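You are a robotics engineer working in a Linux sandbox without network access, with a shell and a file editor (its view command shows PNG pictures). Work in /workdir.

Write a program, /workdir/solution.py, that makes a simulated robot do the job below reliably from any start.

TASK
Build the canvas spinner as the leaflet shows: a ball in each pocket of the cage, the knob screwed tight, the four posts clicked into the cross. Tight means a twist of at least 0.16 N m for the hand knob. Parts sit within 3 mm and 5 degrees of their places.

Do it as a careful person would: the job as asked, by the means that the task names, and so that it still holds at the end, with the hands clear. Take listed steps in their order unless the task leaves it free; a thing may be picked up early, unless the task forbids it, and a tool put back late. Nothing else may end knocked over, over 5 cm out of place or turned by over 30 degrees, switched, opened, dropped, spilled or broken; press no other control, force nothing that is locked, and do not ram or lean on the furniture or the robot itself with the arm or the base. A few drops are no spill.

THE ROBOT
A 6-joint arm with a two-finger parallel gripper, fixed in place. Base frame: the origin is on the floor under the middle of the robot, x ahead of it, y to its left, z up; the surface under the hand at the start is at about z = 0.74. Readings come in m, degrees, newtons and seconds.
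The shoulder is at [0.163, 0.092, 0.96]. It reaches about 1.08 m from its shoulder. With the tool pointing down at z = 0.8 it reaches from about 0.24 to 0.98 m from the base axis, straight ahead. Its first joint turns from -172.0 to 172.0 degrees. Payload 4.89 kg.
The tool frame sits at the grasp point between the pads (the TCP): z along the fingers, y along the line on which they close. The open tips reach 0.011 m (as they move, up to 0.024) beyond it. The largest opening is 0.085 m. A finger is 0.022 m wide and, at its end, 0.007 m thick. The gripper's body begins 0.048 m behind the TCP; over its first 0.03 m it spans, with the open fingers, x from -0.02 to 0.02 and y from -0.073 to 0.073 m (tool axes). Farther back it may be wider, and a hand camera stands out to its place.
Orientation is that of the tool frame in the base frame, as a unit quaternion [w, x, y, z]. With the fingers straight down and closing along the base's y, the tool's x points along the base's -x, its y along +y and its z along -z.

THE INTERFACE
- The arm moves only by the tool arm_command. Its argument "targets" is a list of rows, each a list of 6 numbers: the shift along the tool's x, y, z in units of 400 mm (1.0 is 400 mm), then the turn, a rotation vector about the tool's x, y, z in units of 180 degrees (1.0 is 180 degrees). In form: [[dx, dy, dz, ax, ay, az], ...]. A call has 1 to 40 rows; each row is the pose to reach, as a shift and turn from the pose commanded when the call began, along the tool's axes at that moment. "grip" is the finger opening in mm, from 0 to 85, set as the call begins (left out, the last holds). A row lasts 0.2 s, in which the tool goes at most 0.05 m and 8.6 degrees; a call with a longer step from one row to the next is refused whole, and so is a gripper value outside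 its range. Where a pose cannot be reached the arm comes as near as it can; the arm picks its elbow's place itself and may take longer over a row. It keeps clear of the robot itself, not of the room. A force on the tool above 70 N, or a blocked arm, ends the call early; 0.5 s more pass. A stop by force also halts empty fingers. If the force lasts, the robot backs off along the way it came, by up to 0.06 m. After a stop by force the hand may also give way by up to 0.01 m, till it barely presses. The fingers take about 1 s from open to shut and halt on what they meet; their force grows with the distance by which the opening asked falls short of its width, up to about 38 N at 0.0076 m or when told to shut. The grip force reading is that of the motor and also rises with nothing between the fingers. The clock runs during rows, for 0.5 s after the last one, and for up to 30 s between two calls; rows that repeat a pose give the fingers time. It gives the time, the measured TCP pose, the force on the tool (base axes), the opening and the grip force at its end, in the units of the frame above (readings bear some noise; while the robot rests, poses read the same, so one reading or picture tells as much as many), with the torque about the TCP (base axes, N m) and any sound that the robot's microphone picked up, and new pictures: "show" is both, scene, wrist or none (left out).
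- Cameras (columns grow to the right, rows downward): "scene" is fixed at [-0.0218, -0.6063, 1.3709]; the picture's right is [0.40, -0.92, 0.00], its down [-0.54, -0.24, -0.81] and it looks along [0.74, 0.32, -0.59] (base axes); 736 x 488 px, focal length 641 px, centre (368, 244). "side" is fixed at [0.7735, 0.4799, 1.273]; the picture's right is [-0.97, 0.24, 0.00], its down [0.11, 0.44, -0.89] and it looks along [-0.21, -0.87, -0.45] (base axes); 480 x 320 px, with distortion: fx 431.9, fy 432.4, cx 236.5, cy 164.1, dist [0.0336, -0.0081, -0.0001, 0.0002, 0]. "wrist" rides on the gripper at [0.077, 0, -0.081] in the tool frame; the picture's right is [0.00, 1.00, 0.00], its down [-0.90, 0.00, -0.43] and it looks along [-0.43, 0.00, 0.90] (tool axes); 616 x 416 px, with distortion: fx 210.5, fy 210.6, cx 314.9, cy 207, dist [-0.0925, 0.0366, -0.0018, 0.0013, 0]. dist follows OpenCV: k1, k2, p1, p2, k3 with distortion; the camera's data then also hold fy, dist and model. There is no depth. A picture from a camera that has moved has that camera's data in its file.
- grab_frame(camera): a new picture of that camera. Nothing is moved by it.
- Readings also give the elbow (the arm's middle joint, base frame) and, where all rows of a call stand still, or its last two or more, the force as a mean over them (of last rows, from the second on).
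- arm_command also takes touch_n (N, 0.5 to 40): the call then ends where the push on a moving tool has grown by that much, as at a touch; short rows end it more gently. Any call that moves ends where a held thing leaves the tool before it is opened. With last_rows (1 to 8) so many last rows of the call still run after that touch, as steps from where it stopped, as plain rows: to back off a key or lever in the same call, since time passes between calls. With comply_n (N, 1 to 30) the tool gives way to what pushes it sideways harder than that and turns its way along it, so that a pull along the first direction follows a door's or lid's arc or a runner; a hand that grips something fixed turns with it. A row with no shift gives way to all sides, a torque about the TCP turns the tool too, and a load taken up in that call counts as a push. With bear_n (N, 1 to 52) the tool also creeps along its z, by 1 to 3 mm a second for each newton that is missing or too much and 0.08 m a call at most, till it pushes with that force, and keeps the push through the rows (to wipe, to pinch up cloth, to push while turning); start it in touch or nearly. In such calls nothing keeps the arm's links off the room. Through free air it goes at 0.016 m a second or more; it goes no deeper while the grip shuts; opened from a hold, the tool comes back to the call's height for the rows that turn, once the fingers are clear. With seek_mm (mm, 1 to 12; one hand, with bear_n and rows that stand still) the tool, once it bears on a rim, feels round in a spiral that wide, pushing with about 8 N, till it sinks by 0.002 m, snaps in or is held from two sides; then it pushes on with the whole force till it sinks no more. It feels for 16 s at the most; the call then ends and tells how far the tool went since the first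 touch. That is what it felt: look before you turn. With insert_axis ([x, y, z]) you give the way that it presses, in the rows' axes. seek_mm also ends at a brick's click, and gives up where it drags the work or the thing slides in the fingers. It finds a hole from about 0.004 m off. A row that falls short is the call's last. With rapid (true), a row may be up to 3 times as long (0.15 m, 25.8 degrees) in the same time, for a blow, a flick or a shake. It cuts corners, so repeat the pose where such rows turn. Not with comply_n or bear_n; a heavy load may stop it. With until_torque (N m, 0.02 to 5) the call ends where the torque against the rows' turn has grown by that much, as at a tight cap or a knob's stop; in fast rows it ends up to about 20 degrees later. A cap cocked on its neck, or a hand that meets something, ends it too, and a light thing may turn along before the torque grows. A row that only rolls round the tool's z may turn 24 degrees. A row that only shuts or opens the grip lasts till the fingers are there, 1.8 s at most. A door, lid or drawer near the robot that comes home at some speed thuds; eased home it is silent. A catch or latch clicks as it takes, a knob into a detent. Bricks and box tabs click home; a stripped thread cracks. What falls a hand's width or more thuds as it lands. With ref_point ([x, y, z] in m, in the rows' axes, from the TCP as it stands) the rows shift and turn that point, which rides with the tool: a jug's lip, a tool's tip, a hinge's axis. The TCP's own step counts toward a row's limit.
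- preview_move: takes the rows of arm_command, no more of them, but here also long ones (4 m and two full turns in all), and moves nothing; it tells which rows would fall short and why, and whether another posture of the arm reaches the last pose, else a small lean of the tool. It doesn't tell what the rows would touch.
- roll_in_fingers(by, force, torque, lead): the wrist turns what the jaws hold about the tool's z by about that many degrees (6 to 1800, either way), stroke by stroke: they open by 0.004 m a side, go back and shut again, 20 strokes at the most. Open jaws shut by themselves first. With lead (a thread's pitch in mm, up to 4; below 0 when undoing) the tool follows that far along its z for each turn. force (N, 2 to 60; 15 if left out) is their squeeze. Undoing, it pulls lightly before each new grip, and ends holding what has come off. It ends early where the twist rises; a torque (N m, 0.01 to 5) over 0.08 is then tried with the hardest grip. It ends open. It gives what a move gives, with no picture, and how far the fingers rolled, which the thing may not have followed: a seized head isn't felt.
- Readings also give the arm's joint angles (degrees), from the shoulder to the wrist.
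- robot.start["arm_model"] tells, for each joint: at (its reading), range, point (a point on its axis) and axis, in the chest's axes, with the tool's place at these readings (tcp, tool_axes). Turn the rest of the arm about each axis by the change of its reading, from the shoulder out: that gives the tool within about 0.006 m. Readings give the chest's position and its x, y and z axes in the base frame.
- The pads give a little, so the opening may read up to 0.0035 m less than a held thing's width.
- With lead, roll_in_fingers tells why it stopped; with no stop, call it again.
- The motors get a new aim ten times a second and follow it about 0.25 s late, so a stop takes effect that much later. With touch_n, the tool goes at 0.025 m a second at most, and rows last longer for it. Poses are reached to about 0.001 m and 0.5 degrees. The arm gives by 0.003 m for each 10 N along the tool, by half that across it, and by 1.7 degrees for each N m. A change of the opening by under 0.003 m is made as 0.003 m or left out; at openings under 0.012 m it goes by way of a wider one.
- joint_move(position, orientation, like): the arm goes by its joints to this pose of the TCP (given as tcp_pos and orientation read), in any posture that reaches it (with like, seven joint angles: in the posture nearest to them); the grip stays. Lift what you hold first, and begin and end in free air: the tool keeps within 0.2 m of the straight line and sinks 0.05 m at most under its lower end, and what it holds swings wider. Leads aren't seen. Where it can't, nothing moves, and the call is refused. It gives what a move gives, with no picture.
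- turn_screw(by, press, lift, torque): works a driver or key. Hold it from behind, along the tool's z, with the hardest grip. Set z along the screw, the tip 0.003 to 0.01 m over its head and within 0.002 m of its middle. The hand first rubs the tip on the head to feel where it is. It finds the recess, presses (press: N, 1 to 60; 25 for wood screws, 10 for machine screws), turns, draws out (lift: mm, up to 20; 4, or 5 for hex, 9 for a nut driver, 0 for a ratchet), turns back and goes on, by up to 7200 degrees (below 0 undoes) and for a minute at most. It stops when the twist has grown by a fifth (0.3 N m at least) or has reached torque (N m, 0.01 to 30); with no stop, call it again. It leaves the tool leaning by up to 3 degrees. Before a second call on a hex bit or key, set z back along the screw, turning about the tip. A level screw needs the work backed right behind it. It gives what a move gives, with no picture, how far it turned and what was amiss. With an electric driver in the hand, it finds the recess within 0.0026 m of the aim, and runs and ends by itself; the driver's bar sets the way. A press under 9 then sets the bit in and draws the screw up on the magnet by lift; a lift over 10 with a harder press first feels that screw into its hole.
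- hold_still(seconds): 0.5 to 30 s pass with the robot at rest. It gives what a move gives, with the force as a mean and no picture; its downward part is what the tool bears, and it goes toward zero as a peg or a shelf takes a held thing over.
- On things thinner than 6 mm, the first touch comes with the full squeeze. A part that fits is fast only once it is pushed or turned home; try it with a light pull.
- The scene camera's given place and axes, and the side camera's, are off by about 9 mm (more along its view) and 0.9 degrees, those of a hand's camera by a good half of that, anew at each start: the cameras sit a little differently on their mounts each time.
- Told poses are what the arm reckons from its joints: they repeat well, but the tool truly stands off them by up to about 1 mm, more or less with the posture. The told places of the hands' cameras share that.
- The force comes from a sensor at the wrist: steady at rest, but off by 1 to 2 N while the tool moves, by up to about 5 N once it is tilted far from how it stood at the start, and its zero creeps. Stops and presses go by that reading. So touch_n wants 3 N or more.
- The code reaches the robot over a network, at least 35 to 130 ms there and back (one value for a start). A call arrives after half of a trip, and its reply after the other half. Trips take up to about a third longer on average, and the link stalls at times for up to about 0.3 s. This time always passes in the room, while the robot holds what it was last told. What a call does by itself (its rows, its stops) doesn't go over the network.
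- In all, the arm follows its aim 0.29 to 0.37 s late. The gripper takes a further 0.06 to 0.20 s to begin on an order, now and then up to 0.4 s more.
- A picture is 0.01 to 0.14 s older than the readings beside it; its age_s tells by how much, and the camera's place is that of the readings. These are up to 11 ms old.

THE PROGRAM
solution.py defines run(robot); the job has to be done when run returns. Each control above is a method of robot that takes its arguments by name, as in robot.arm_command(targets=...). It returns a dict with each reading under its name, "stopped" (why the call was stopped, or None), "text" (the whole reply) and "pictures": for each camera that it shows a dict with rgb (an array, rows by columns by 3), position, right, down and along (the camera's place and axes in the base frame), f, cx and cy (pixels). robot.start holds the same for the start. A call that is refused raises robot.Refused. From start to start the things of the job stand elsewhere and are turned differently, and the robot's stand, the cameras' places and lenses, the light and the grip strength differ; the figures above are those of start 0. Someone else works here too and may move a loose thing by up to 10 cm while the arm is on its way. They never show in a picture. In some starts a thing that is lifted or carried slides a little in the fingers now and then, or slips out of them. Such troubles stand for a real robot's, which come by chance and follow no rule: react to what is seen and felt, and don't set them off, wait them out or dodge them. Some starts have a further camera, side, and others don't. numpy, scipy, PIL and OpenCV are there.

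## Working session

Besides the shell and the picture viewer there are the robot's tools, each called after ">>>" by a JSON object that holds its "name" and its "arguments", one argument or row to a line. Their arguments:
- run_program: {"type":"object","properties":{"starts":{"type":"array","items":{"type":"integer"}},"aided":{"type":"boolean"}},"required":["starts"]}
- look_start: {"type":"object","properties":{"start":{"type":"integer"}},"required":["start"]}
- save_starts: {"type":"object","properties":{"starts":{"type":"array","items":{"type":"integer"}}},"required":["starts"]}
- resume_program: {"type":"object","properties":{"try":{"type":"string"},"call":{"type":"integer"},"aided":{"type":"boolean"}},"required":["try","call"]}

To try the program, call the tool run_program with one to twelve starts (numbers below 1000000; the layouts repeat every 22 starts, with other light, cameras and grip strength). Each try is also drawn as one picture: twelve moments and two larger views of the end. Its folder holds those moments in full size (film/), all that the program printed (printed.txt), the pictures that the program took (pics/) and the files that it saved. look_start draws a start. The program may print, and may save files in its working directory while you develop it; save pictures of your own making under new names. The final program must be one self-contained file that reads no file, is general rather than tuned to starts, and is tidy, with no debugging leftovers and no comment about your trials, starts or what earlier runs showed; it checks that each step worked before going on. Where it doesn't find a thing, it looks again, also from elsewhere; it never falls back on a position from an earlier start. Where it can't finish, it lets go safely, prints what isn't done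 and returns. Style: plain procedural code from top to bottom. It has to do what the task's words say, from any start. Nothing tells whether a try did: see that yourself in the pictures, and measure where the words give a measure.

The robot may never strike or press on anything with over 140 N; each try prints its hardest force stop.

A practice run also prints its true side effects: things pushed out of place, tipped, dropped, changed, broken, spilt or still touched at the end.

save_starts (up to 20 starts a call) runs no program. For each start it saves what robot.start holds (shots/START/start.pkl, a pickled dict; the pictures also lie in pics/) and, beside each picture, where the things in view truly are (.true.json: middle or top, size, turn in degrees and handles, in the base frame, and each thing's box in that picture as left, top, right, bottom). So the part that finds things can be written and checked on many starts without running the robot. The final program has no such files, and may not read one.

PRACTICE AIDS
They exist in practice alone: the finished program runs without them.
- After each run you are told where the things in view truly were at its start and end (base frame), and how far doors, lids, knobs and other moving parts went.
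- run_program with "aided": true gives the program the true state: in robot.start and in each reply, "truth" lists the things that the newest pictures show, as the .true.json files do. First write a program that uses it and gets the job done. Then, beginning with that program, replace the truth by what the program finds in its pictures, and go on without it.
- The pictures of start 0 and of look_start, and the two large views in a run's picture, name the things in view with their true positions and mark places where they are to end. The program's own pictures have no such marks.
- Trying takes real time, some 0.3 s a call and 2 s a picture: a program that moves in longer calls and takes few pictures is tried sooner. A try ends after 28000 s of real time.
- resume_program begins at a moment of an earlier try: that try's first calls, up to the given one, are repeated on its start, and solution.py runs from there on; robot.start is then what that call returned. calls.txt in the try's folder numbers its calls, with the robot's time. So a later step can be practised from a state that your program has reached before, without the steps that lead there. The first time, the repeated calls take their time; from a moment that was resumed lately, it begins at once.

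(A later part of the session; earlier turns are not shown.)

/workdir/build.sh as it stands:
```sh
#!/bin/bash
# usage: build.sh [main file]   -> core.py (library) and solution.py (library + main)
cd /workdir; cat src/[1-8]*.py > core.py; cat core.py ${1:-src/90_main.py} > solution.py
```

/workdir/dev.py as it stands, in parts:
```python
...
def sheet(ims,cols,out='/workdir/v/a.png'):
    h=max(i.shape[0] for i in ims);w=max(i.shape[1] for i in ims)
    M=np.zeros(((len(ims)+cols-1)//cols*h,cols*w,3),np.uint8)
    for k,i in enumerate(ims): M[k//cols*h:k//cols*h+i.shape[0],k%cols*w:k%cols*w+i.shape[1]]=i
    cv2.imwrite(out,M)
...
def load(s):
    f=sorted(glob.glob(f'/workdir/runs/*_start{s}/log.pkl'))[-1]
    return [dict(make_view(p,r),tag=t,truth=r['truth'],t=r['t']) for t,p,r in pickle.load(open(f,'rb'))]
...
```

>>> {"name": "resume_program", "arguments": {
  "try": "024_start313",
  "call": 310,
  "aided": true
}}

```text
start 313: the program ran to its end; ended at 868 s after 24 calls; force stops 0; side effects: none; picture: runs/025_start313/film.png
truly, at the start (base frame, m): spinner foot middle [0.488, 0.418, 0.778], turned 10.0 degrees; ball cage middle [0.363, 0.607, 0.748], turned 10.0 degrees; spinner cross middle [0.29, 0.372, 0.752], turned 45.0 degrees; steel ball middle [0.468, 0.246, 0.749], turned -99.0 degrees; steel ball middle [0.629, 0.454, 0.762], turned 66.0 degrees; steel ball middle [0.695, 0.596, 0.749], turned 1.0 degrees; steel ball middle [0.636, 0.38, 0.762], turned 159.0 degrees; steel ball middle [0.534, 0.256, 0.749], turned 88.0 degrees; hand knob middle [0.534, 0.628, 0.747], turned -112.0 degrees; canvas post middle [0.677, 0.274, 0.749], turned 160.0 degrees; canvas post middle [0.621, 0.627, 0.749], turned -88.0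 degrees; canvas post middle [0.548, 0.557, 0.749], turned 82.0 degrees; canvas post middle [0.488, 0.561, 0.749], turned 160.0 degrees; parts board middle [0.67, 0.442, 0.746], turned 0.0 degrees; yellow t-shirt middle [0.862, 0.367, 0.762], its own corners (two of the hem, then the upper outer ends) [[0.811, 0.344, 0.743], [0.866, 0.373, 0.742], [0.894, 0.305, 0.741], [0.818, 0.482, 0.741]], the middle of its top edge [0.907, 0.402, 0.742], 22% lying open; blue cloth middle [0.839, 0.567, 0.757], its own corners [[0.829, 0.593, 0.741], [0.937, 0.634, 0.763], [0.796, 0.587, 0.767], [0.73, 0.513, 0.742]], 31% lying open
truly, at the end (base frame, m): spinner foot middle [0.488, 0.418, 0.778], turned 10.0 degrees; ball cage middle [0.487, 0.418, 0.77], turned -18.0 degrees; spinner cross middle [0.488, 0.418, 0.793], turned 46.0 degrees; steel ball middle [0.528, 0.418, 0.771], turned -129.0 degrees; steel ball middle [0.5, 0.383, 0.771], turned 42.0 degrees; steel ball middle [0.455, 0.396, 0.771], turned -38.0 degrees; steel ball middle [0.455, 0.441, 0.771], turned 168.0 degrees; steel ball middle [0.499, 0.457, 0.771], turned 56.0 degrees; hand knob middle [0.488, 0.418, 0.813], turned -112.0 degrees; canvas post middle [0.55, 0.359, 0.808], turned -20.0 degrees; canvas post middle [0.429, 0.356, 0.808], turned -43.0 degrees; canvas post middle [0.547, 0.48, 0.808], turned 97.0 degrees; canvas post middle [0.425, 0.477, 0.808], turned 107.0 degrees; parts board middle [0.67, 0.442, 0.746], turned 0.0 degrees; spinner leaflet middle [0.482, 0.784, 0.873], turned 0.0 degrees; yellow t-shirt middle [0.862, 0.367, 0.762], its own corners (two of the hem, then the upper outer ends) [[0.811, 0.344, 0.743], [0.866, 0.373, 0.742], [0.894, 0.305, 0.741], [0.818, 0.482, 0.741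]], the middle of its top edge [0.907, 0.402, 0.742], 22% lying open
ball cage tilt 0; spinner cross tilt 0; hand knob tilt 0; canvas post tilt 0; canvas post tilt 0; canvas post tilt 0; canvas post tilt 0; False
open Mz 0.000 az -178.1 -108.0 10.0 0.0444 
shut Mz 0.070 az -178.1 -108.0 10.0 0.0283 
0 Mz 0.290 az -178.5 -109.0 10.0 0.0281 
1 Mz 0.270 az -179.5 -110.0 10.0 0.0281 
2 Mz 0.280 az 179.5 -111.0 10.0 0.0281 
3 Mz 0.270 az 178.5 -112.0 10.0 0.0281 
4 Mz 0.320 az 177.6 -112.0 10.0 0.0281 
5 Mz 0.540 az 177.0 -113.0 10.0 0.0283 
6 Mz 0.660 az 176.1 -113.0 10.0 0.0288 
7 Mz 0.680 az 175.2 -113.0 10.0 0.0288
```

View /workdir/v/a.png

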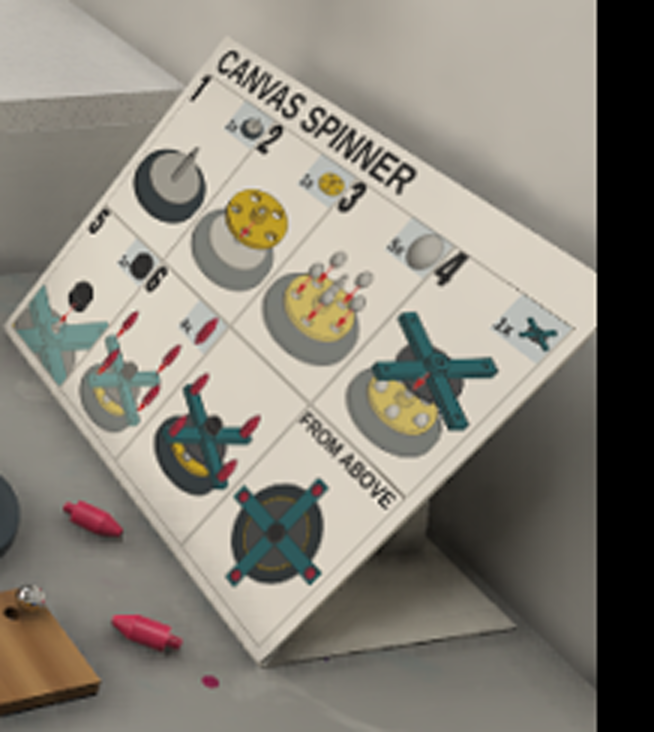

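```bash
cd /workdir && ./build.sh && cmp solution.py final_candidate_1.py && cmp solution.py runs/024_start308/solution.py && echo same
```

```text
same
```

>>> {"name": "run_program", "arguments": {
  "starts": [319,320,321,322,323,324,325,326,327,328,329],
  "aided": false
}}

```text
start 319: the program ran to its end; ended at 980 s after 361 calls; force stops 0; side effects: none; picture: runs/026_start319/film.png
truly, at the start (base frame, m): spinner foot middle [0.125, 0.675, 0.778], turned 52.0 degrees; ball cage middle [-0.132, 0.657, 0.748], turned -142.0 degrees; spinner cross middle [0.048, 0.503, 0.752], turned 90.0 degrees; steel ball middle [0.421, 0.704, 0.749], turned 41.0 degrees; steel ball middle [0.178, 0.884, 0.762], turned -109.0 degrees; steel ball middle [0.196, 0.784, 0.749], turned -50.0 degrees; steel ball middle [0.427, 0.77, 0.749], turned -92.0 degrees; steel ball middle [0.384, 0.796, 0.749], turned 154.0 degrees; hand knob middle [0.347, 0.687, 0.747], turned 57.0 degrees; canvas post middle [0.303, 0.667, 0.749], turned 40.0 degrees; canvas post middle [0.248, 0.57, 0.749], turned -26.0 degrees; canvas post middle [0.005, 0.727, 0.749], turned 80.0 degrees; canvas post middle [0.067, 0.899, 0.749], turned -114.0 degrees; label card middle [-0.212, 0.311, 0.911], turned 45.0 degrees; date stamp middle [-0.304, 0.474, 0.948], turned 45.0 degrees; parts board middle [0.267, 0.822, 0.746], turned 45.0 degrees
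truly, at the end (base frame, m): spinner foot middle [0.125, 0.675, 0.778], turned 52.0 degrees; ball cage middle [0.125, 0.675, 0.77], turned -158.0 degrees; spinner cross middle [0.125, 0.675, 0.793], turned 106.0 degrees; steel ball middle [0.091, 0.696, 0.771], turned 24.0 degrees; steel ball middle [0.166, 0.678, 0.771], turned -105.0 degrees; steel ball middle [0.135, 0.714, 0.771], turned -19.0 degrees; steel ball middle [0.14, 0.638, 0.771], turned -55.0 degrees; steel ball middle [0.095, 0.648, 0.771], turned 150.0 degrees; hand knob middle [0.125, 0.675, 0.813], turned 58.0 degrees; canvas post middle [0.043, 0.652, 0.808], turned 144.0 degrees; canvas post middle [0.148, 0.592, 0.808], turned 9.0 degrees; canvas post middle [0.102, 0.758, 0.808], turned 24.0 degrees; canvas post middle [0.208, 0.698, 0.808], turned 79.0 degrees; parts board middle [0.267, 0.822, 0.746], turned 45.0 degrees; spinner leaflet middle [-0.11, 0.93, 0.873], turned 45.0 degrees; yellow t-shirt middle [0.456, 0.904, 0.762], its own corners (two of the hem, then the upper outer ends) [[0.437, 0.852, 0.743], [0.455, 0.911, 0.742], [0.523, 0.883, 0.741], [0.344, 0.955, 0.741]], the middle of its top edge [0.463, 0.961, 0.742], 22% lying open
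truly, parts that move: top sink unit drawer slides from 0 (shut) to 475 (open) mm: 0 at the start, 0 to 0 on the way, 0 at the end
Setback: the post has moved
The spinner is built.

start 320: the program ran to its end; ended at 825 s after 307 calls; force stops 0; side effects: none; picture: runs/026_start320/film.png
truly, at the start (base frame, m): spinner foot middle [0.005, 0.668, 0.778], turned 39.0 degrees; ball cage middle [-0.217, 0.536, 0.748], turned 46.0 degrees; spinner cross middle [-0.058, 0.397, 0.752], turned 90.0 degrees; steel ball middle [0.109, 0.734, 0.76], turned -94.0 degrees; steel ball middle [0.112, 0.611, 0.749], turned 10.0 degrees; steel ball middle [0.143, 0.768, 0.761], turned -63.0 degrees; steel ball middle [0.157, 0.527, 0.749], turned -14.0 degrees; steel ball middle [0.048, 0.841, 0.749], turned -68.0 degrees; hand knob middle [0.084, 0.542, 0.747], turned 26.0 degrees; canvas post middle [0.278, 0.589, 0.749], turned -20.0 degrees; canvas post middle [0.088, 0.834, 0.749], turned 140.0 degrees; canvas post middle [0.155, 0.46, 0.749], turned 16.0 degrees; canvas post middle [0.227, 0.543, 0.749], turned -7.0 degrees; parts board middle [0.161, 0.716, 0.746], turned 45.0 degrees; spinner leaflet middle [-0.211, 0.799, 0.873], turned 45.0 degrees; date stamp middle [-0.41, 0.368, 0.948], turned 45.0 degrees
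truly, at the end (base frame, m): spinner foot middle [0.005, 0.668, 0.778], turned 39.0 degrees; ball cage middle [0.005, 0.668, 0.77], turned 27.0 degrees; spinner cross middle [0.005, 0.668, 0.793], turned 91.0 degrees; steel ball middle [-0.034, 0.661, 0.771], turned -98.0 degrees; steel ball middle [0.034, 0.697, 0.771], turned -21.0 degrees; steel ball middle [0.041, 0.651, 0.771], turned -89.0 degrees; steel ball middle [-0.001, 0.629, 0.771], turned -52.0 degrees; steel ball middle [-0.013, 0.702, 0.771], turned -101.0 degrees; hand knob middle [0.005, 0.668, 0.813], turned 28.0 degrees; canvas post middle [-0.081, 0.666, 0.808], turned -163.0 degrees; canvas post middle [0.007, 0.582, 0.808], turned 25.0 degrees; canvas post middle [0.091, 0.67, 0.808], turned 26.0 degrees; canvas post middle [0.003, 0.754, 0.808], turned 17.0 degrees; parts board middle [0.162, 0.715, 0.746], turned 45.0 degrees; spinner leaflet middle [-0.211, 0.799, 0.873], turned 45.0 degrees; blue cloth middle [0.192, 0.924, 0.757], its own corners [[0.167, 0.934, 0.741], [0.214, 1.04, 0.763], [0.148, 0.907, 0.767], [0.153, 0.808, 0.742]], 31% lying open
The spinner is built.

start 321: the program ran to its end; ended at 911 s after 351 calls; force stops 0; side effects: none; picture: runs/026_start321/film.png
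truly, at the start (base frame, m): spinner foot middle [0.032, 0.644, 0.778], turned 139.0 degrees; ball cage middle [-0.236, 0.612, 0.748], turned 49.0 degrees; spinner cross middle [-0.092, 0.421, 0.752], turned 27.0 degrees; steel ball middle [0.157, 0.584, 0.749], turned -102.0 degrees; steel ball middle [0.215, 0.597, 0.749], turned 4.0 degrees; steel ball middle [-0.207, 0.708, 0.749], turned 84.0 degrees; steel ball middle [0.221, 0.716, 0.762], turned -144.0 degrees; steel ball middle [0.179, 0.745, 0.762], turned 87.0 degrees; hand knob middle [-0.086, 0.842, 0.747], turned 33.0 degrees; canvas post middle [0.133, 0.521, 0.749], turned -119.0 degrees; canvas post middle [0.269, 0.653, 0.749], turned 32.0 degrees; canvas post middle [-0.04, 0.79, 0.749], turned -120.0 degrees; canvas post middle [0.019, 0.882, 0.749], turned -4.0 degrees; date stamp middle [-0.445, 0.403, 0.948], turned 45.0 degrees; label card middle [-0.354, 0.24, 0.911], turned 45.0 degrees
truly, at the end (base frame, m): spinner foot middle [0.032, 0.644, 0.778], turned 139.0 degrees; ball cage middle [0.032, 0.644, 0.77], turned 24.0 degrees; spinner cross middle [0.032, 0.644, 0.793], turned 28.0 degrees; steel ball middle [-0.007, 0.64, 0.771], turned -98.0 degrees; steel ball middle [0.024, 0.605, 0.771], turned -39.0 degrees; steel ball middle [0.062, 0.67, 0.771], turned -10.0 degrees; steel ball middle [0.016, 0.682, 0.771], turned 179.0 degrees; steel ball middle [0.067, 0.623, 0.771], turned 56.0 degrees; hand knob middle [0.032, 0.644, 0.813], turned 26.0 degrees; canvas post middle [0.073, 0.569, 0.808], turned 21.0 degrees; canvas post middle [0.108, 0.685, 0.808], turned 13.0 degrees; canvas post middle [-0.008, 0.72, 0.808], turned 20.0 degrees; canvas post middle [-0.043,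 0.604, 0.808], turned 138.0 degrees; parts board middle [0.126, 0.751, 0.746], turned 45.0 degrees; yellow t-shirt middle [0.315, 0.833, 0.762], its own corners (two of the hem, then the upper outer ends) [[0.295, 0.781, 0.743], [0.313, 0.84, 0.742], [0.381, 0.813, 0.741], [0.202, 0.884, 0.741]], the middle of its top edge [0.322, 0.89, 0.742], 22% lying open; blue cloth middle [0.157, 0.959, 0.757], its own corners [[0.132, 0.97, 0.741], [0.178, 1.075, 0.763], [0.112, 0.943, 0.767], [0.118, 0.844, 0.742]], 31% lying open
truly, parts that move: top sink unit drawer slides from 0 (shut) to 475 (open) mm: 0 at the start, 0 to 0 on the way, 0 at the end
The spinner is built.

start 322: the program ran to its end; ended at 853 s after 318 calls; force stops 0; side effects: none; picture: runs/026_start322/film.png
truly, at the start (base frame, m): spinner foot middle [0.015, 0.591, 0.778], turned 39.0 degrees; ball cage middle [-0.224, 0.556, 0.748], turned 115.0 degrees; spinner cross middle [-0.058, 0.397, 0.752], turned 90.0 degrees; steel ball middle [0.252, 0.534, 0.749], turned 138.0 degrees; steel ball middle [0.29, 0.57, 0.749], turned -33.0 degrees; steel ball middle [0.153, 0.547, 0.749], turned -88.0 degrees; steel ball middle [0.138, 0.621, 0.749], turned 132.0 degrees; steel ball middle [-0.06, 0.758, 0.749], turned -16.0 degrees; hand knob middle [0.213, 0.628, 0.76], turned -42.0 degrees; canvas post middle [0.075, 0.697, 0.749], turned 150.0 degrees; canvas post middle [0.151, 0.457, 0.749], turned -112.0 degrees; canvas post middle [0.344, 0.664, 0.749], turned -133.0 degrees; canvas post middle [0.104, 0.512, 0.749], turned -82.0 degrees
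truly, at the end (base frame, m): spinner foot middle [0.014, 0.591, 0.778], turned 39.0 degrees; ball cage middle [0.015, 0.591, 0.77], turned 99.0 degrees; spinner cross middle [0.014, 0.591, 0.793], turned 90.0 degrees; steel ball middle [0.009, 0.552, 0.771], turned 99.0 degrees; steel ball middle [0.044, 0.621, 0.771], turned -63.0 degrees; steel ball middle [0.051, 0.573, 0.771], turned -115.0 degrees; steel ball middle [-0.025, 0.585, 0.771], turned 140.0 degrees; steel ball middle [-0.003, 0.627, 0.771], turned -49.0 degrees; hand knob middle [0.014, 0.591, 0.813], turned -39.0 degrees; canvas post middle [-0.072, 0.59, 0.808], turned 175.0 degrees; canvas post middle [0.013, 0.677, 0.808], turned 23.0 degrees; canvas post middle [0.015, 0.505, 0.808], turned 0.0 degrees; canvas post middle [0.1, 0.591, 0.808], turned 15.0 degrees; parts board middle [0.161, 0.716, 0.746], turned 45.0 degrees; spinner leaflet middle [-0.216, 0.824, 0.873], turned 45.0 degrees; blue cloth middle [0.192, 0.924, 0.757], its own corners [[0.167, 0.934, 0.741], [0.213, 1.04, 0.763], [0.147, 0.908, 0.767], [0.153, 0.808, 0.742]], 31% lying open
The spinner is built.

start 323: the program ran to its end; ended at 973 s after 351 calls; force stops 0; side effects: none; picture: runs/026_start323/film.png
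truly, at the start (base frame, m): spinner foot middle [0.523, 0.375, 0.778], turned 2.0 degrees; ball cage middle [0.35, 0.549, 0.748], turned 79.0 degrees; spinner cross middle [0.34, 0.322, 0.752], turned 45.0 degrees; steel ball middle [0.657, 0.476, 0.749], turned 89.0 degrees; steel ball middle [0.67, 0.214, 0.749], turned -103.0 degrees; steel ball middle [0.54, 0.498, 0.749], turned -131.0 degrees; steel ball middle [0.53, 0.579, 0.749], turned 41.0 degrees; steel ball middle [0.468, 0.587, 0.749], turned 147.0 degrees; hand knob middle [0.66, 0.433, 0.747], turned 63.0 degrees; canvas post middle [0.749, 0.594, 0.749], turned 146.0 degrees; canvas post middle [0.805, 0.241, 0.749], turned -59.0 degrees; canvas post middle [0.561, 0.265, 0.749], turned -164.0 degrees; canvas post middle [0.635, 0.546, 0.749], turned -74.0 degrees; date stamp middle [0.07, 0.55, 0.948], turned 0.0 degrees; label card middle [0.02, 0.37, 0.911], turned 0.0 degrees; top sink unit drawer middle [-0.048, 0.476, 0.788], slid to 0.0 (shut 0.0, open 0.475)
truly, at the end (base frame, m): spinner foot middle [0.523, 0.375, 0.778], turned 2.0 degrees; ball cage middle [0.522, 0.375, 0.77], turned 54.0 degrees; spinner cross middle [0.522, 0.375, 0.793], turned 75.0 degrees; steel ball middle [0.563, 0.375, 0.771], turned 88.0 degrees; steel ball middle [0.49, 0.351, 0.771], turned -141.0 degrees; steel ball middle [0.49, 0.398, 0.771], turned -121.0 degrees; steel ball middle [0.535, 0.337, 0.771], turned -1.0 degrees; steel ball middle [0.534, 0.414, 0.771], turned 114.0 degrees; hand knob middle [0.523, 0.375, 0.813], turned 66.0 degrees; canvas post middle [0.439, 0.396, 0.808], turned 97.0 degrees; canvas post middle [0.501, 0.292, 0.808], turned -54.0 degrees; canvas post middle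 [0.606, 0.353, 0.808], turned -6.0 degrees; canvas post middle [0.544, 0.458, 0.808], turned 121.0 degrees; parts board middle [0.72, 0.392, 0.746], turned 0.0 degrees; spinner leaflet middle [0.578, 0.734, 0.873], turned 0.0 degrees; yellow t-shirt middle [0.912, 0.317, 0.762], its own corners (two of the hem, then the upper outer ends) [[0.861, 0.293, 0.743], [0.916, 0.323, 0.742], [0.944, 0.255, 0.741], [0.868, 0.432, 0.741]], the middle of its top edge [0.957, 0.352, 0.742], 22% lying open
truly, parts that move: top sink unit drawer slides from 0 (shut) to 475 (open) mm: 0 at the start, 0 to 0 on the way, 0 at the end
Setback: the cross slipped out of the fingers
The spinner is built.

start 324: the program ran to its end; ended at 936 s after 334 calls; force stops 0; side effects: none; picture: runs/026_start324/film.png
truly, at the start (base frame, m): spinner foot middle [0.0, 0.649, 0.778], turned 62.0 degrees; ball cage middle [-0.215, 0.601, 0.748], turned 54.0 degrees; spinner cross middle [-0.058, 0.468, 0.752], turned 90.0 degrees; steel ball middle [0.168, 0.57, 0.749], turned 17.0 degrees; steel ball middle [0.292, 0.69, 0.749], turned -47.0 degrees; steel ball middle [0.238, 0.584, 0.749], turned 47.0 degrees; steel ball middle [0.178, 0.803, 0.761], turned 1.0 degrees; steel ball middle [0.006, 0.923, 0.749], turned 124.0 degrees; hand knob middle [0.011, 0.856, 0.747], turned -141.0 degrees; canvas post middle [0.211, 0.618, 0.749], turned 52.0 degrees; canvas post middle [0.067, 0.753, 0.749], turned -108.0 degrees; canvas post middle [0.124, 0.545, 0.749], turned -115.0 degrees; canvas post middle [0.127, 0.607, 0.749], turned -129.0 degrees
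truly, at the end (base frame, m): spinner foot middle [0.0, 0.649, 0.778], turned 62.0 degrees; ball cage middle [0.0, 0.649, 0.77], turned 43.0 degrees; spinner cross middle [-0.001, 0.648, 0.793], turned 105.0 degrees; steel ball middle [0.039, 0.641, 0.771], turned 6.0 degrees; steel ball middle [0.005, 0.609, 0.771], turned -86.0 degrees; steel ball middle [-0.027, 0.678, 0.771], turned 14.0 degrees; steel ball middle [-0.036, 0.632, 0.771], turned 11.0 degrees; steel ball middle [0.02, 0.685, 0.771], turned 35.0 degrees; hand knob middle [0.0, 0.649, 0.813], turned -4.0 degrees; canvas post middle [-0.023, 0.731, 0.808], turned 20.0 degrees; canvas post middle [-0.084, 0.626, 0.808], turned 173.0 degrees; canvas post middle [0.082, 0.671, 0.808], turned 30.0 degrees; canvas post middle [0.022, 0.565, 0.808], turned 6.0 degrees; parts board middle [0.161, 0.786, 0.746], turned 45.0 degrees; spinner leaflet middle [-0.219, 0.874, 0.873], turned 46.0 degrees; blue cloth middle [0.192, 0.994, 0.757], its own corners [[0.167, 1.005, 0.741], [0.214, 1.111, 0.763], [0.148, 0.978, 0.767], [0.153, 0.879, 0.742]], 31% lying open
The spinner is built.

start 325: the program ran to its end; ended at 1005 s after 364 calls; force stops 0; side effects: none; picture: runs/026_start325/film.png
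truly, at the start (base frame, m): spinner foot middle [0.149, 0.692, 0.778], turned 48.0 degrees; ball cage middle [-0.054, 0.677, 0.748], turned 45.0 degrees; spinner cross middle [0.083, 0.539, 0.752], turned 90.0 degrees; steel ball middle [0.356, 0.697, 0.749], turned -83.0 degrees; steel ball middle [0.288, 0.668, 0.749], turned -155.0 degrees; steel ball middle [0.227, 0.893, 0.762], turned 109.0 degrees; steel ball middle [0.329, 0.728, 0.749], turned 112.0 degrees; steel ball middle [0.167, 0.91, 0.749], turned 62.0 degrees; hand knob middle [0.299, 0.855, 0.76], turned 14.0 degrees; canvas post middle [0.038, 0.807, 0.749], turned 131.0 degrees; canvas post middle [0.174, 0.836, 0.749], turned -25.0 degrees; canvas post middle [0.447, 0.769, 0.749], turned 31.0 degrees; canvas post middle [0.283, 0.764, 0.749], turned -165.0 degrees
truly, at the end (base frame, m): spinner foot middle [0.149, 0.692, 0.778], turned 47.0 degrees; ball cage middle [0.149, 0.691, 0.77], turned 27.0 degrees; spinner cross middle [0.15, 0.692, 0.793], turned 31.0 degrees; steel ball middle [0.185, 0.673, 0.771], turned -94.0 degrees; steel ball middle [0.11, 0.685, 0.771], turned -145.0 degrees; steel ball middle [0.178, 0.72, 0.771], turned 79.0 degrees; steel ball middle [0.143, 0.653, 0.771], turned 118.0 degrees; steel ball middle [0.13, 0.728, 0.771], turned 149.0 degrees; hand knob middle [0.149, 0.692, 0.813], turned 4.0 degrees; canvas post middle [0.076, 0.647, 0.808], turned 144.0 degrees; canvas post middle [0.194, 0.618, 0.808], turned 136.0 degrees; canvas post middle [0.223, 0.737, 0.808], turned 9.0 degrees; canvas post middle [0.105, 0.765, 0.808], turned -168.0 degrees; parts board middle [0.299, 0.864, 0.746], turned 46.0 degrees; spinner leaflet middle [-0.043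, 0.955, 0.873], turned 39.0 degrees; yellow t-shirt middle [0.491, 0.939, 0.762], its own corners (two of the hem, then the upper outer ends) [[0.472, 0.887, 0.743], [0.49, 0.946, 0.742], [0.558, 0.919, 0.741], [0.379, 0.99, 0.741]], the middle of its top edge [0.499, 0.996, 0.742], 22% lying open
Setback: the post has moved
The spinner is built.

start 326: the program ran to its end; ended at 1044 s after 390 calls; force stops 0; side effects: none; picture: runs/026_start326/film.png
truly, at the start (base frame, m): spinner foot middle [0.062, 0.687, 0.778], turned 45.0 degrees; ball cage middle [-0.174, 0.68, 0.748], turned -111.0 degrees; spinner cross middle [-0.023, 0.503, 0.752], turned 90.0 degrees; steel ball middle [0.221, 0.718, 0.749], turned -78.0 degrees; steel ball middle [-0.01, 0.765, 0.749], turned -99.0 degrees; steel ball middle [0.066, 0.793, 0.749], turned 58.0 degrees; steel ball middle [0.147, 0.588, 0.749], turned -37.0 degrees; steel ball middle [0.037, 0.933, 0.749], turned -11.0 degrees; hand knob middle [-0.022, 0.846, 0.747], turned 179.0 degrees; canvas post middle [0.308, 0.795, 0.749], turned -70.0 degrees; canvas post middle [0.189, 0.64, 0.749], turned 16.0 degrees; canvas post middle [0.065, 0.85, 0.749], turned -91.0 degrees; canvas post middle [0.289, 0.704, 0.749], turned -108.0 degrees; parts board middle [0.197, 0.822, 0.746], turned 45.0 degrees; label card middle [-0.283, 0.311, 0.911], turned 45.0 degrees
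truly, at the end (base frame, m): spinner foot middle [0.062, 0.687, 0.778], turned 45.0 degrees; ball cage middle [0.062, 0.687, 0.77], turned -133.0 degrees; spinner cross middle [0.062, 0.687, 0.793], turned 104.0 degrees; steel ball middle [0.096, 0.707, 0.771], turned 86.0 degrees; steel ball middle [0.091, 0.66, 0.771], turned -127.0 degrees; steel ball middle [0.054, 0.726, 0.771], turned 54.0 degrees; steel ball middle [0.023, 0.691, 0.771], turned -44.0 degrees; steel ball middle [0.045, 0.652, 0.771], turned -34.0 degrees; hand knob middle [0.062, 0.687, 0.813], turned -177.0 degrees; canvas post middle [0.145, 0.709, 0.808], turned -84.0 degrees; canvas post middle [-0.021, 0.666, 0.808], turned 140.0 degrees; canvas post middle [0.083, 0.604, 0.808], turned -10.0 degrees; canvas post middle [0.04, 0.771, 0.808], turned 3.0 degrees; parts board middle [0.197, 0.822, 0.746], turned 45.0 degrees; spinner leaflet middle [-0.181, 0.93, 0.873], turned 45.0 degrees; yellow t-shirt middle [0.385, 0.904, 0.762], its own corners (two of the hem, then the upper outer ends) [[0.366, 0.852, 0.743], [0.384, 0.911, 0.742], [0.452, 0.883, 0.741], [0.273, 0.954, 0.741]], the middle of its top edge [0.393, 0.961, 0.742], 22% lying open
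Setback: the post is not where it was seen
The spinner is built.

start 327: the program ran to its end; ended at 894 s after 332 calls; force stops 0; side effects: none; picture: runs/026_start327/film.png
truly, at the start (base frame, m): spinner foot middle [0.632, 0.063, 0.778], turned -40.0 degrees; ball cage middle [0.602, 0.305, 0.748], turned 139.0 degrees; spinner cross middle [0.468, 0.129, 0.752], turned 0.0 degrees; steel ball middle [0.635, -0.099, 0.749], turned -43.0 degrees; steel ball middle [0.82, 0.051, 0.749], turned 124.0 degrees; steel ball middle [0.782, 0.023, 0.749], turned 137.0 degrees; steel ball middle [0.696, -0.229, 0.749], turned 150.0 degrees; steel ball middle [0.742, 0.177, 0.749], turned 24.0 degrees; hand knob middle [0.598, -0.147, 0.747], turned 34.0 degrees; canvas post middle [0.916, 0.062, 0.749], turned 81.0 degrees; canvas post middle [0.693, -0.065, 0.749], turned 146.0 degrees; canvas post middle [0.716, 0.24, 0.749], turned 103.0 degrees; canvas post middle [0.81, 0.117, 0.749], turned -96.0 degrees; label card middle [0.276, 0.389, 0.911], turned -45.0 degrees; date stamp middle [0.438, 0.481, 0.948], turned -45.0 degrees; top sink unit drawer middle [0.302, 0.512, 0.788], slid to 0.0 (shut 0.0, open 0.475)
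truly, at the end (base frame, m): spinner foot middle [0.632, 0.063, 0.778], turned -40.0 degrees; ball cage middle [0.632, 0.063, 0.77], turned 111.0 degrees; spinner cross middle [0.631, 0.063, 0.793], turned -45.0 degrees; steel ball middle [0.672, 0.053, 0.771], turned -73.0 degrees; steel ball middle [0.655, 0.097, 0.771], turned 90.0 degrees; steel ball middle [0.593, 0.05, 0.771], turned 98.0 degrees; steel ball middle [0.608, 0.094, 0.771], turned 115.0 degrees; steel ball middle [0.634, 0.023, 0.771], turned 13.0 degrees; hand knob middle [0.632, 0.063, 0.813], turned 35.0 degrees; canvas post middle [0.571, 0.124, 0.808], turned 69.0 degrees; canvas post middle [0.692, 0.002, 0.808], turned -69.0 degrees; canvas post middle [0.571, 0.002, 0.808], turned -81.0 degrees; canvas post middle [0.692, 0.124, 0.808], turned -30.0 degrees; parts board middle [0.786, -0.091, 0.746], turned -45.0 degrees; spinner leaflet middle [0.895, 0.287, 0.873], turned -45.0 degrees; blue cloth middle [0.994, -0.122, 0.757], its own corners [[1.005, -0.096, 0.741], [1.111, -0.143, 0.763], [0.978, -0.077, 0.767], [0.879, -0.083, 0.742]], 31% lying open
truly, parts that move: top sink unit drawer slides from 0 (shut) to 475 (open) mm: 0 at the start, 0 to 0 on the way, 0 at the end
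The spinner is built.

start 328: the program ran to its end; ended at 914 s after 333 calls; force stops 0; side effects: none; picture: runs/026_start328/film.png
truly, at the start (base frame, m): spinner foot middle [0.077, 0.608, 0.778], turned 48.0 degrees; ball cage middle [-0.202, 0.584, 0.748], turned 50.0 degrees; spinner cross middle [-0.023, 0.433, 0.752], turned 90.0 degrees; steel ball middle [0.262, 0.595, 0.749], turned 65.0 degrees; steel ball middle [-0.088, 0.731, 0.749], turned -148.0 degrees; steel ball middle [0.131, 0.702, 0.749], turned -146.0 degrees; steel ball middle [-0.008, 0.762, 0.749], turned -2.0 degrees; steel ball middle [-0.117, 0.642, 0.749], turned -178.0 degrees; hand knob middle [0.076, 0.894, 0.747], turned -61.0 degrees; canvas post middle [0.337, 0.637, 0.749], turned 142.0 degrees; canvas post middle [-0.023, 0.674, 0.749], turned 141.0 degrees; canvas post middle [0.028, 0.833, 0.749], turned 66.0 degrees; canvas post middle [0.203, 0.517, 0.749], turned 163.0 degrees
truly, at the end (base frame, m): spinner foot middle [0.077, 0.608, 0.778], turned 47.0 degrees; ball cage middle [0.077, 0.609, 0.77], turned 24.0 degrees; spinner cross middle [0.077, 0.608, 0.793], turned 107.0 degrees; steel ball middle [0.06, 0.646, 0.771], turned 29.0 degrees; steel ball middle [0.106, 0.636, 0.771], turned 180.0 degrees; steel ball middle [0.068, 0.57, 0.771], turned -158.0 degrees; steel ball middle [0.037, 0.605, 0.771], turned -11.0 degrees; steel ball middle [0.111, 0.589, 0.771], turned 153.0 degrees; hand knob middle [0.077, 0.608, 0.813], turned -67.0 degrees; canvas post middle [-0.005, 0.583, 0.808], turned 152.0 degrees; canvas post middle [0.052, 0.69, 0.808], turned 45.0 degrees; canvas post middle [0.159, 0.633, 0.808], turned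 22.0 degrees; canvas post middle [0.102, 0.526, 0.808], turned -7.0 degrees; parts board middle [0.197, 0.751, 0.746], turned 45.0 degrees; spinner leaflet middle [-0.168, 0.869, 0.873], turned 45.0 degrees; yellow t-shirt middle [0.385, 0.833, 0.762], its own corners (two of the hem, then the upper outer ends) [[0.366, 0.781, 0.743], [0.384, 0.84, 0.742], [0.452, 0.813, 0.741], [0.273, 0.884, 0.741]], the middle of its top edge [0.393, 0.89, 0.742], 22% lying open
truly, parts that move: top sink unit drawer slides from 0 (shut) to 475 (open) mm: 0 at the start, 0 to 0 on the way, 0 at the end
The spinner is built.

start 329: the program ran to its end; ended at 933 s after 349 calls; force stops 0; side effects: none; picture: runs/026_start329/film.png
truly, at the start (base frame, m): spinner foot middle [0.062, 0.758, 0.778], turned 45.0 degrees; ball cage middle [-0.157, 0.785, 0.748], turned 42.0 degrees; spinner cross middle [-0.062, 0.585, 0.752], turned 120.0 degrees; steel ball middle [0.165, 0.867, 0.762], turned -141.0 degrees; steel ball middle [0.23, 0.67, 0.749], turned -26.0 degrees; steel ball middle [-0.033, 0.864, 0.749], turned 93.0 degrees; steel ball middle [0.203, 0.714, 0.749], turned 51.0 degrees; steel ball middle [0.088, 0.884, 0.749], turned -159.0 degrees; hand knob middle [0.272, 0.894, 0.755], turned -30.0 degrees; canvas post middle [0.112, 0.644, 0.749], turned 75.0 degrees; canvas post middle [-0.066, 0.893, 0.749], turned 126.0 degrees; canvas post middle [0.012, 0.974, 0.749], turned 107.0 degrees; canvas post middle [0.331, 0.776, 0.749], turned -36.0 degrees
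truly, at the end (base frame, m): spinner foot middle [0.062, 0.758, 0.778], turned 45.0 degrees; ball cage middle [0.062, 0.758, 0.77], turned 27.0 degrees; spinner cross middle [0.062, 0.757, 0.793], turned 133.0 degrees; steel ball middle [0.024, 0.753, 0.771], turned -147.0 degrees; steel ball middle [0.055, 0.718, 0.771], turned -66.0 degrees; steel ball middle [0.044, 0.795, 0.771], turned 58.0 degrees; steel ball middle [0.098, 0.74, 0.771], turned 23.0 degrees; steel ball middle [0.091, 0.787, 0.771], turned 169.0 degrees; hand knob middle [0.062, 0.758, 0.813], turned 116.0 degrees; canvas post middle [0.003, 0.82, 0.808], turned -173.0 degrees; canvas post middle [-0.001, 0.699, 0.808], turned 172.0 degrees; canvas post middle [0.125, 0.816, 0.808], turned 8.0 degrees; canvas post middle [0.121, 0.695, 0.808], turned 13.0 degrees; parts board middle [0.197, 0.892, 0.746], turned 45.0 degrees; spinner leaflet middle [-0.181, 1.001, 0.873], turned 45.0 degrees; yellow t-shirt middle [0.385, 0.975, 0.762], its own corners (two of the hem, then the upper outer ends) [[0.366, 0.923, 0.743], [0.384, 0.982, 0.742], [0.452, 0.954, 0.741], [0.273, 1.025, 0.741]], the middle of its top edge [0.393, 1.032, 0.742], 22% lying open
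truly, parts that move: top sink unit drawer slides from 0 (shut) to 475 (open) mm: 0 at the start, 0 to 0 on the way, 0 at the end
The spinner is built.
```

```bash
cd /workdir; python - <<'E'
import cv2,glob,json,numpy as np
from dev import sheet
ims=[]
for s in range(319,330):
    f=sorted(glob.glob(f'/workdir/runs/026_start{s}/pics/*_wrist.png'))[-1]
    a=cv2.imread(f)[0:330,140:480]; cv2.putText(a,str(s),(5,20),0,.7,(0,255,255),2); ims.append(cv2.resize(a,None,fx=.85,fy=.85))
sheet(ims,4)
for s in (326,):
    L=[]
    for f in sorted(glob.glob(f'/workdir/runs/026_start{s}/pics/*_wrist.json')):
        j=json.load(open(f)); L.append((f.split('/')[-1][:3],np.round(j['position'],2).tolist()))
    print([(n,p) for n,p in L[45:]])
E
cmp solution.py runs/026_start329/solution.py && python lint.py
```

```text
[('167', [0.17, 0.75, 0.87]), ('173', [0.09, 0.71, 0.99]), ('175', [0.05, 0.48, 0.94]), ('179', [0.03, 0.45, 0.86]), ('183', [0.13, 0.65, 0.96]), ('188', [0.13, 0.65, 0.9]), ('193', [0.09, 0.67, 0.99]), ('195', [0.04, 0.8, 0.94]), ('199', [0.04, 0.8, 0.85]), ('203', [0.13, 0.65, 0.95]), ('214', [0.13, 0.65, 0.92]), ('226', [0.03, 0.67, 0.99]), ('228', [0.22, 0.72, 0.94]), ('232', [0.22, 0.72, 0.85]), ('241', [0.06, 0.77, 0.94]), ('245', [0.06, 0.77, 0.85]), ('254', [-0.05, 0.52, 0.89]), ('258', [-0.05, 0.52, 0.8]), ('262', [0.08, 0.78, 0.98]), ('265', [0.08, 0.78, 0.94]), ('269', [0.09, 0.78, 0.93]), ('281', [0.03, 0.68, 0.99]), ('283', [-0.22, 0.68, 0.89]), ('286', [-0.23, 0.68, 0.8]), ('290', [0.13, 0.6, 0.98]), ('293', [0.13, 0.6, 0.94]), ('298', [0.13, 0.6, 0.93]), ('310', [0.02, 0.69, 0.99]), ('312', [0.22, 0.53, 0.89]), ('315', [0.22, 0.53, 0.79]), ('320', [-0.06, 0.69, 0.98]), ('323', [-0.06, 0.69, 0.94]), ('327', [-0.06, 0.69, 0.93]), ('340', [0.09, 0.67, 0.99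]), ('342', [0.23, 0.77, 0.94]), ('351', [0.35, 0.71, 0.93]), ('353', [0.24, 0.77, 0.94]), ('362', [0.35, 0.72, 0.94]), ('366', [0.19, 0.77, 1.06]), ('368', [0.15, 0.56, 1.06]), ('370', [-0.07, 0.6, 1.06]), ('372', [-0.02, 0.82, 1.06]), ('375', [0.23, 0.77, 0.93]), ('383', [0.3, 0.87, 0.94]), ('385', [0.24, 0.77, 0.94]), ('394', [0.36, 0.68, 0.89]), ('399', [0.29, 0.88, 0.84]), ('410', [0.27, 0.55, 0.89]), ('413', [0.27, 0.54, 0.79]), ('417', [0.19, 0.72, 0.98]), ('420', [0.19, 0.72, 0.94]), ('424', [0.19, 0.72, 0.93]), ('440', [0.03, 0.68, 0.99])]
unused top ['run']
long []
```

View /workdir/v/a.png

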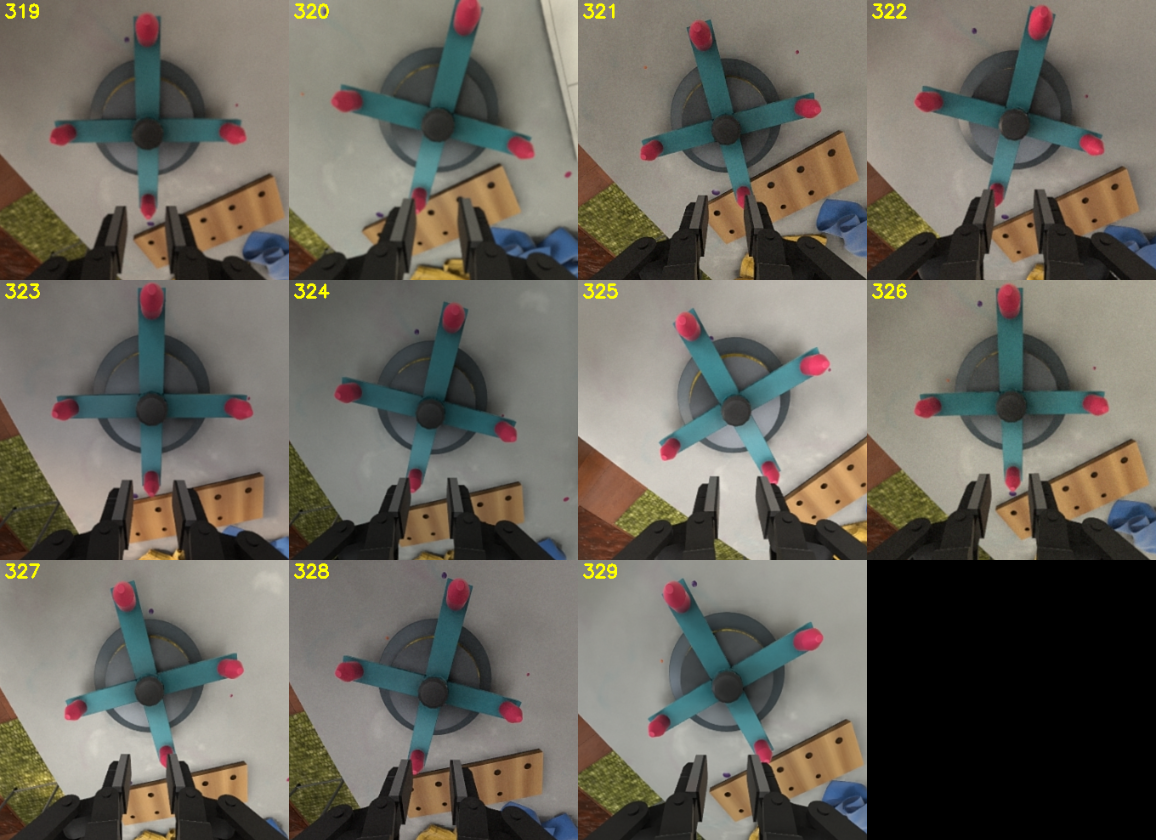

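```bash
cd /workdir && python - <<'E'
import cv2,glob
from dev import sheet
ims=[]
for n in (342,351,353,362,375,383,385,394):
    a=cv2.imread(f'/workdir/runs/026_start326/pics/{n}_wrist.png')[90:330,190:440]; cv2.putText(a,str(n),(5,20),0,.7,(0,255,255),2); ims.append(cv2.resize(a,None,fx=1.15,fy=1.15))
sheet(ims,4)
E
```

```text
(no output)
```

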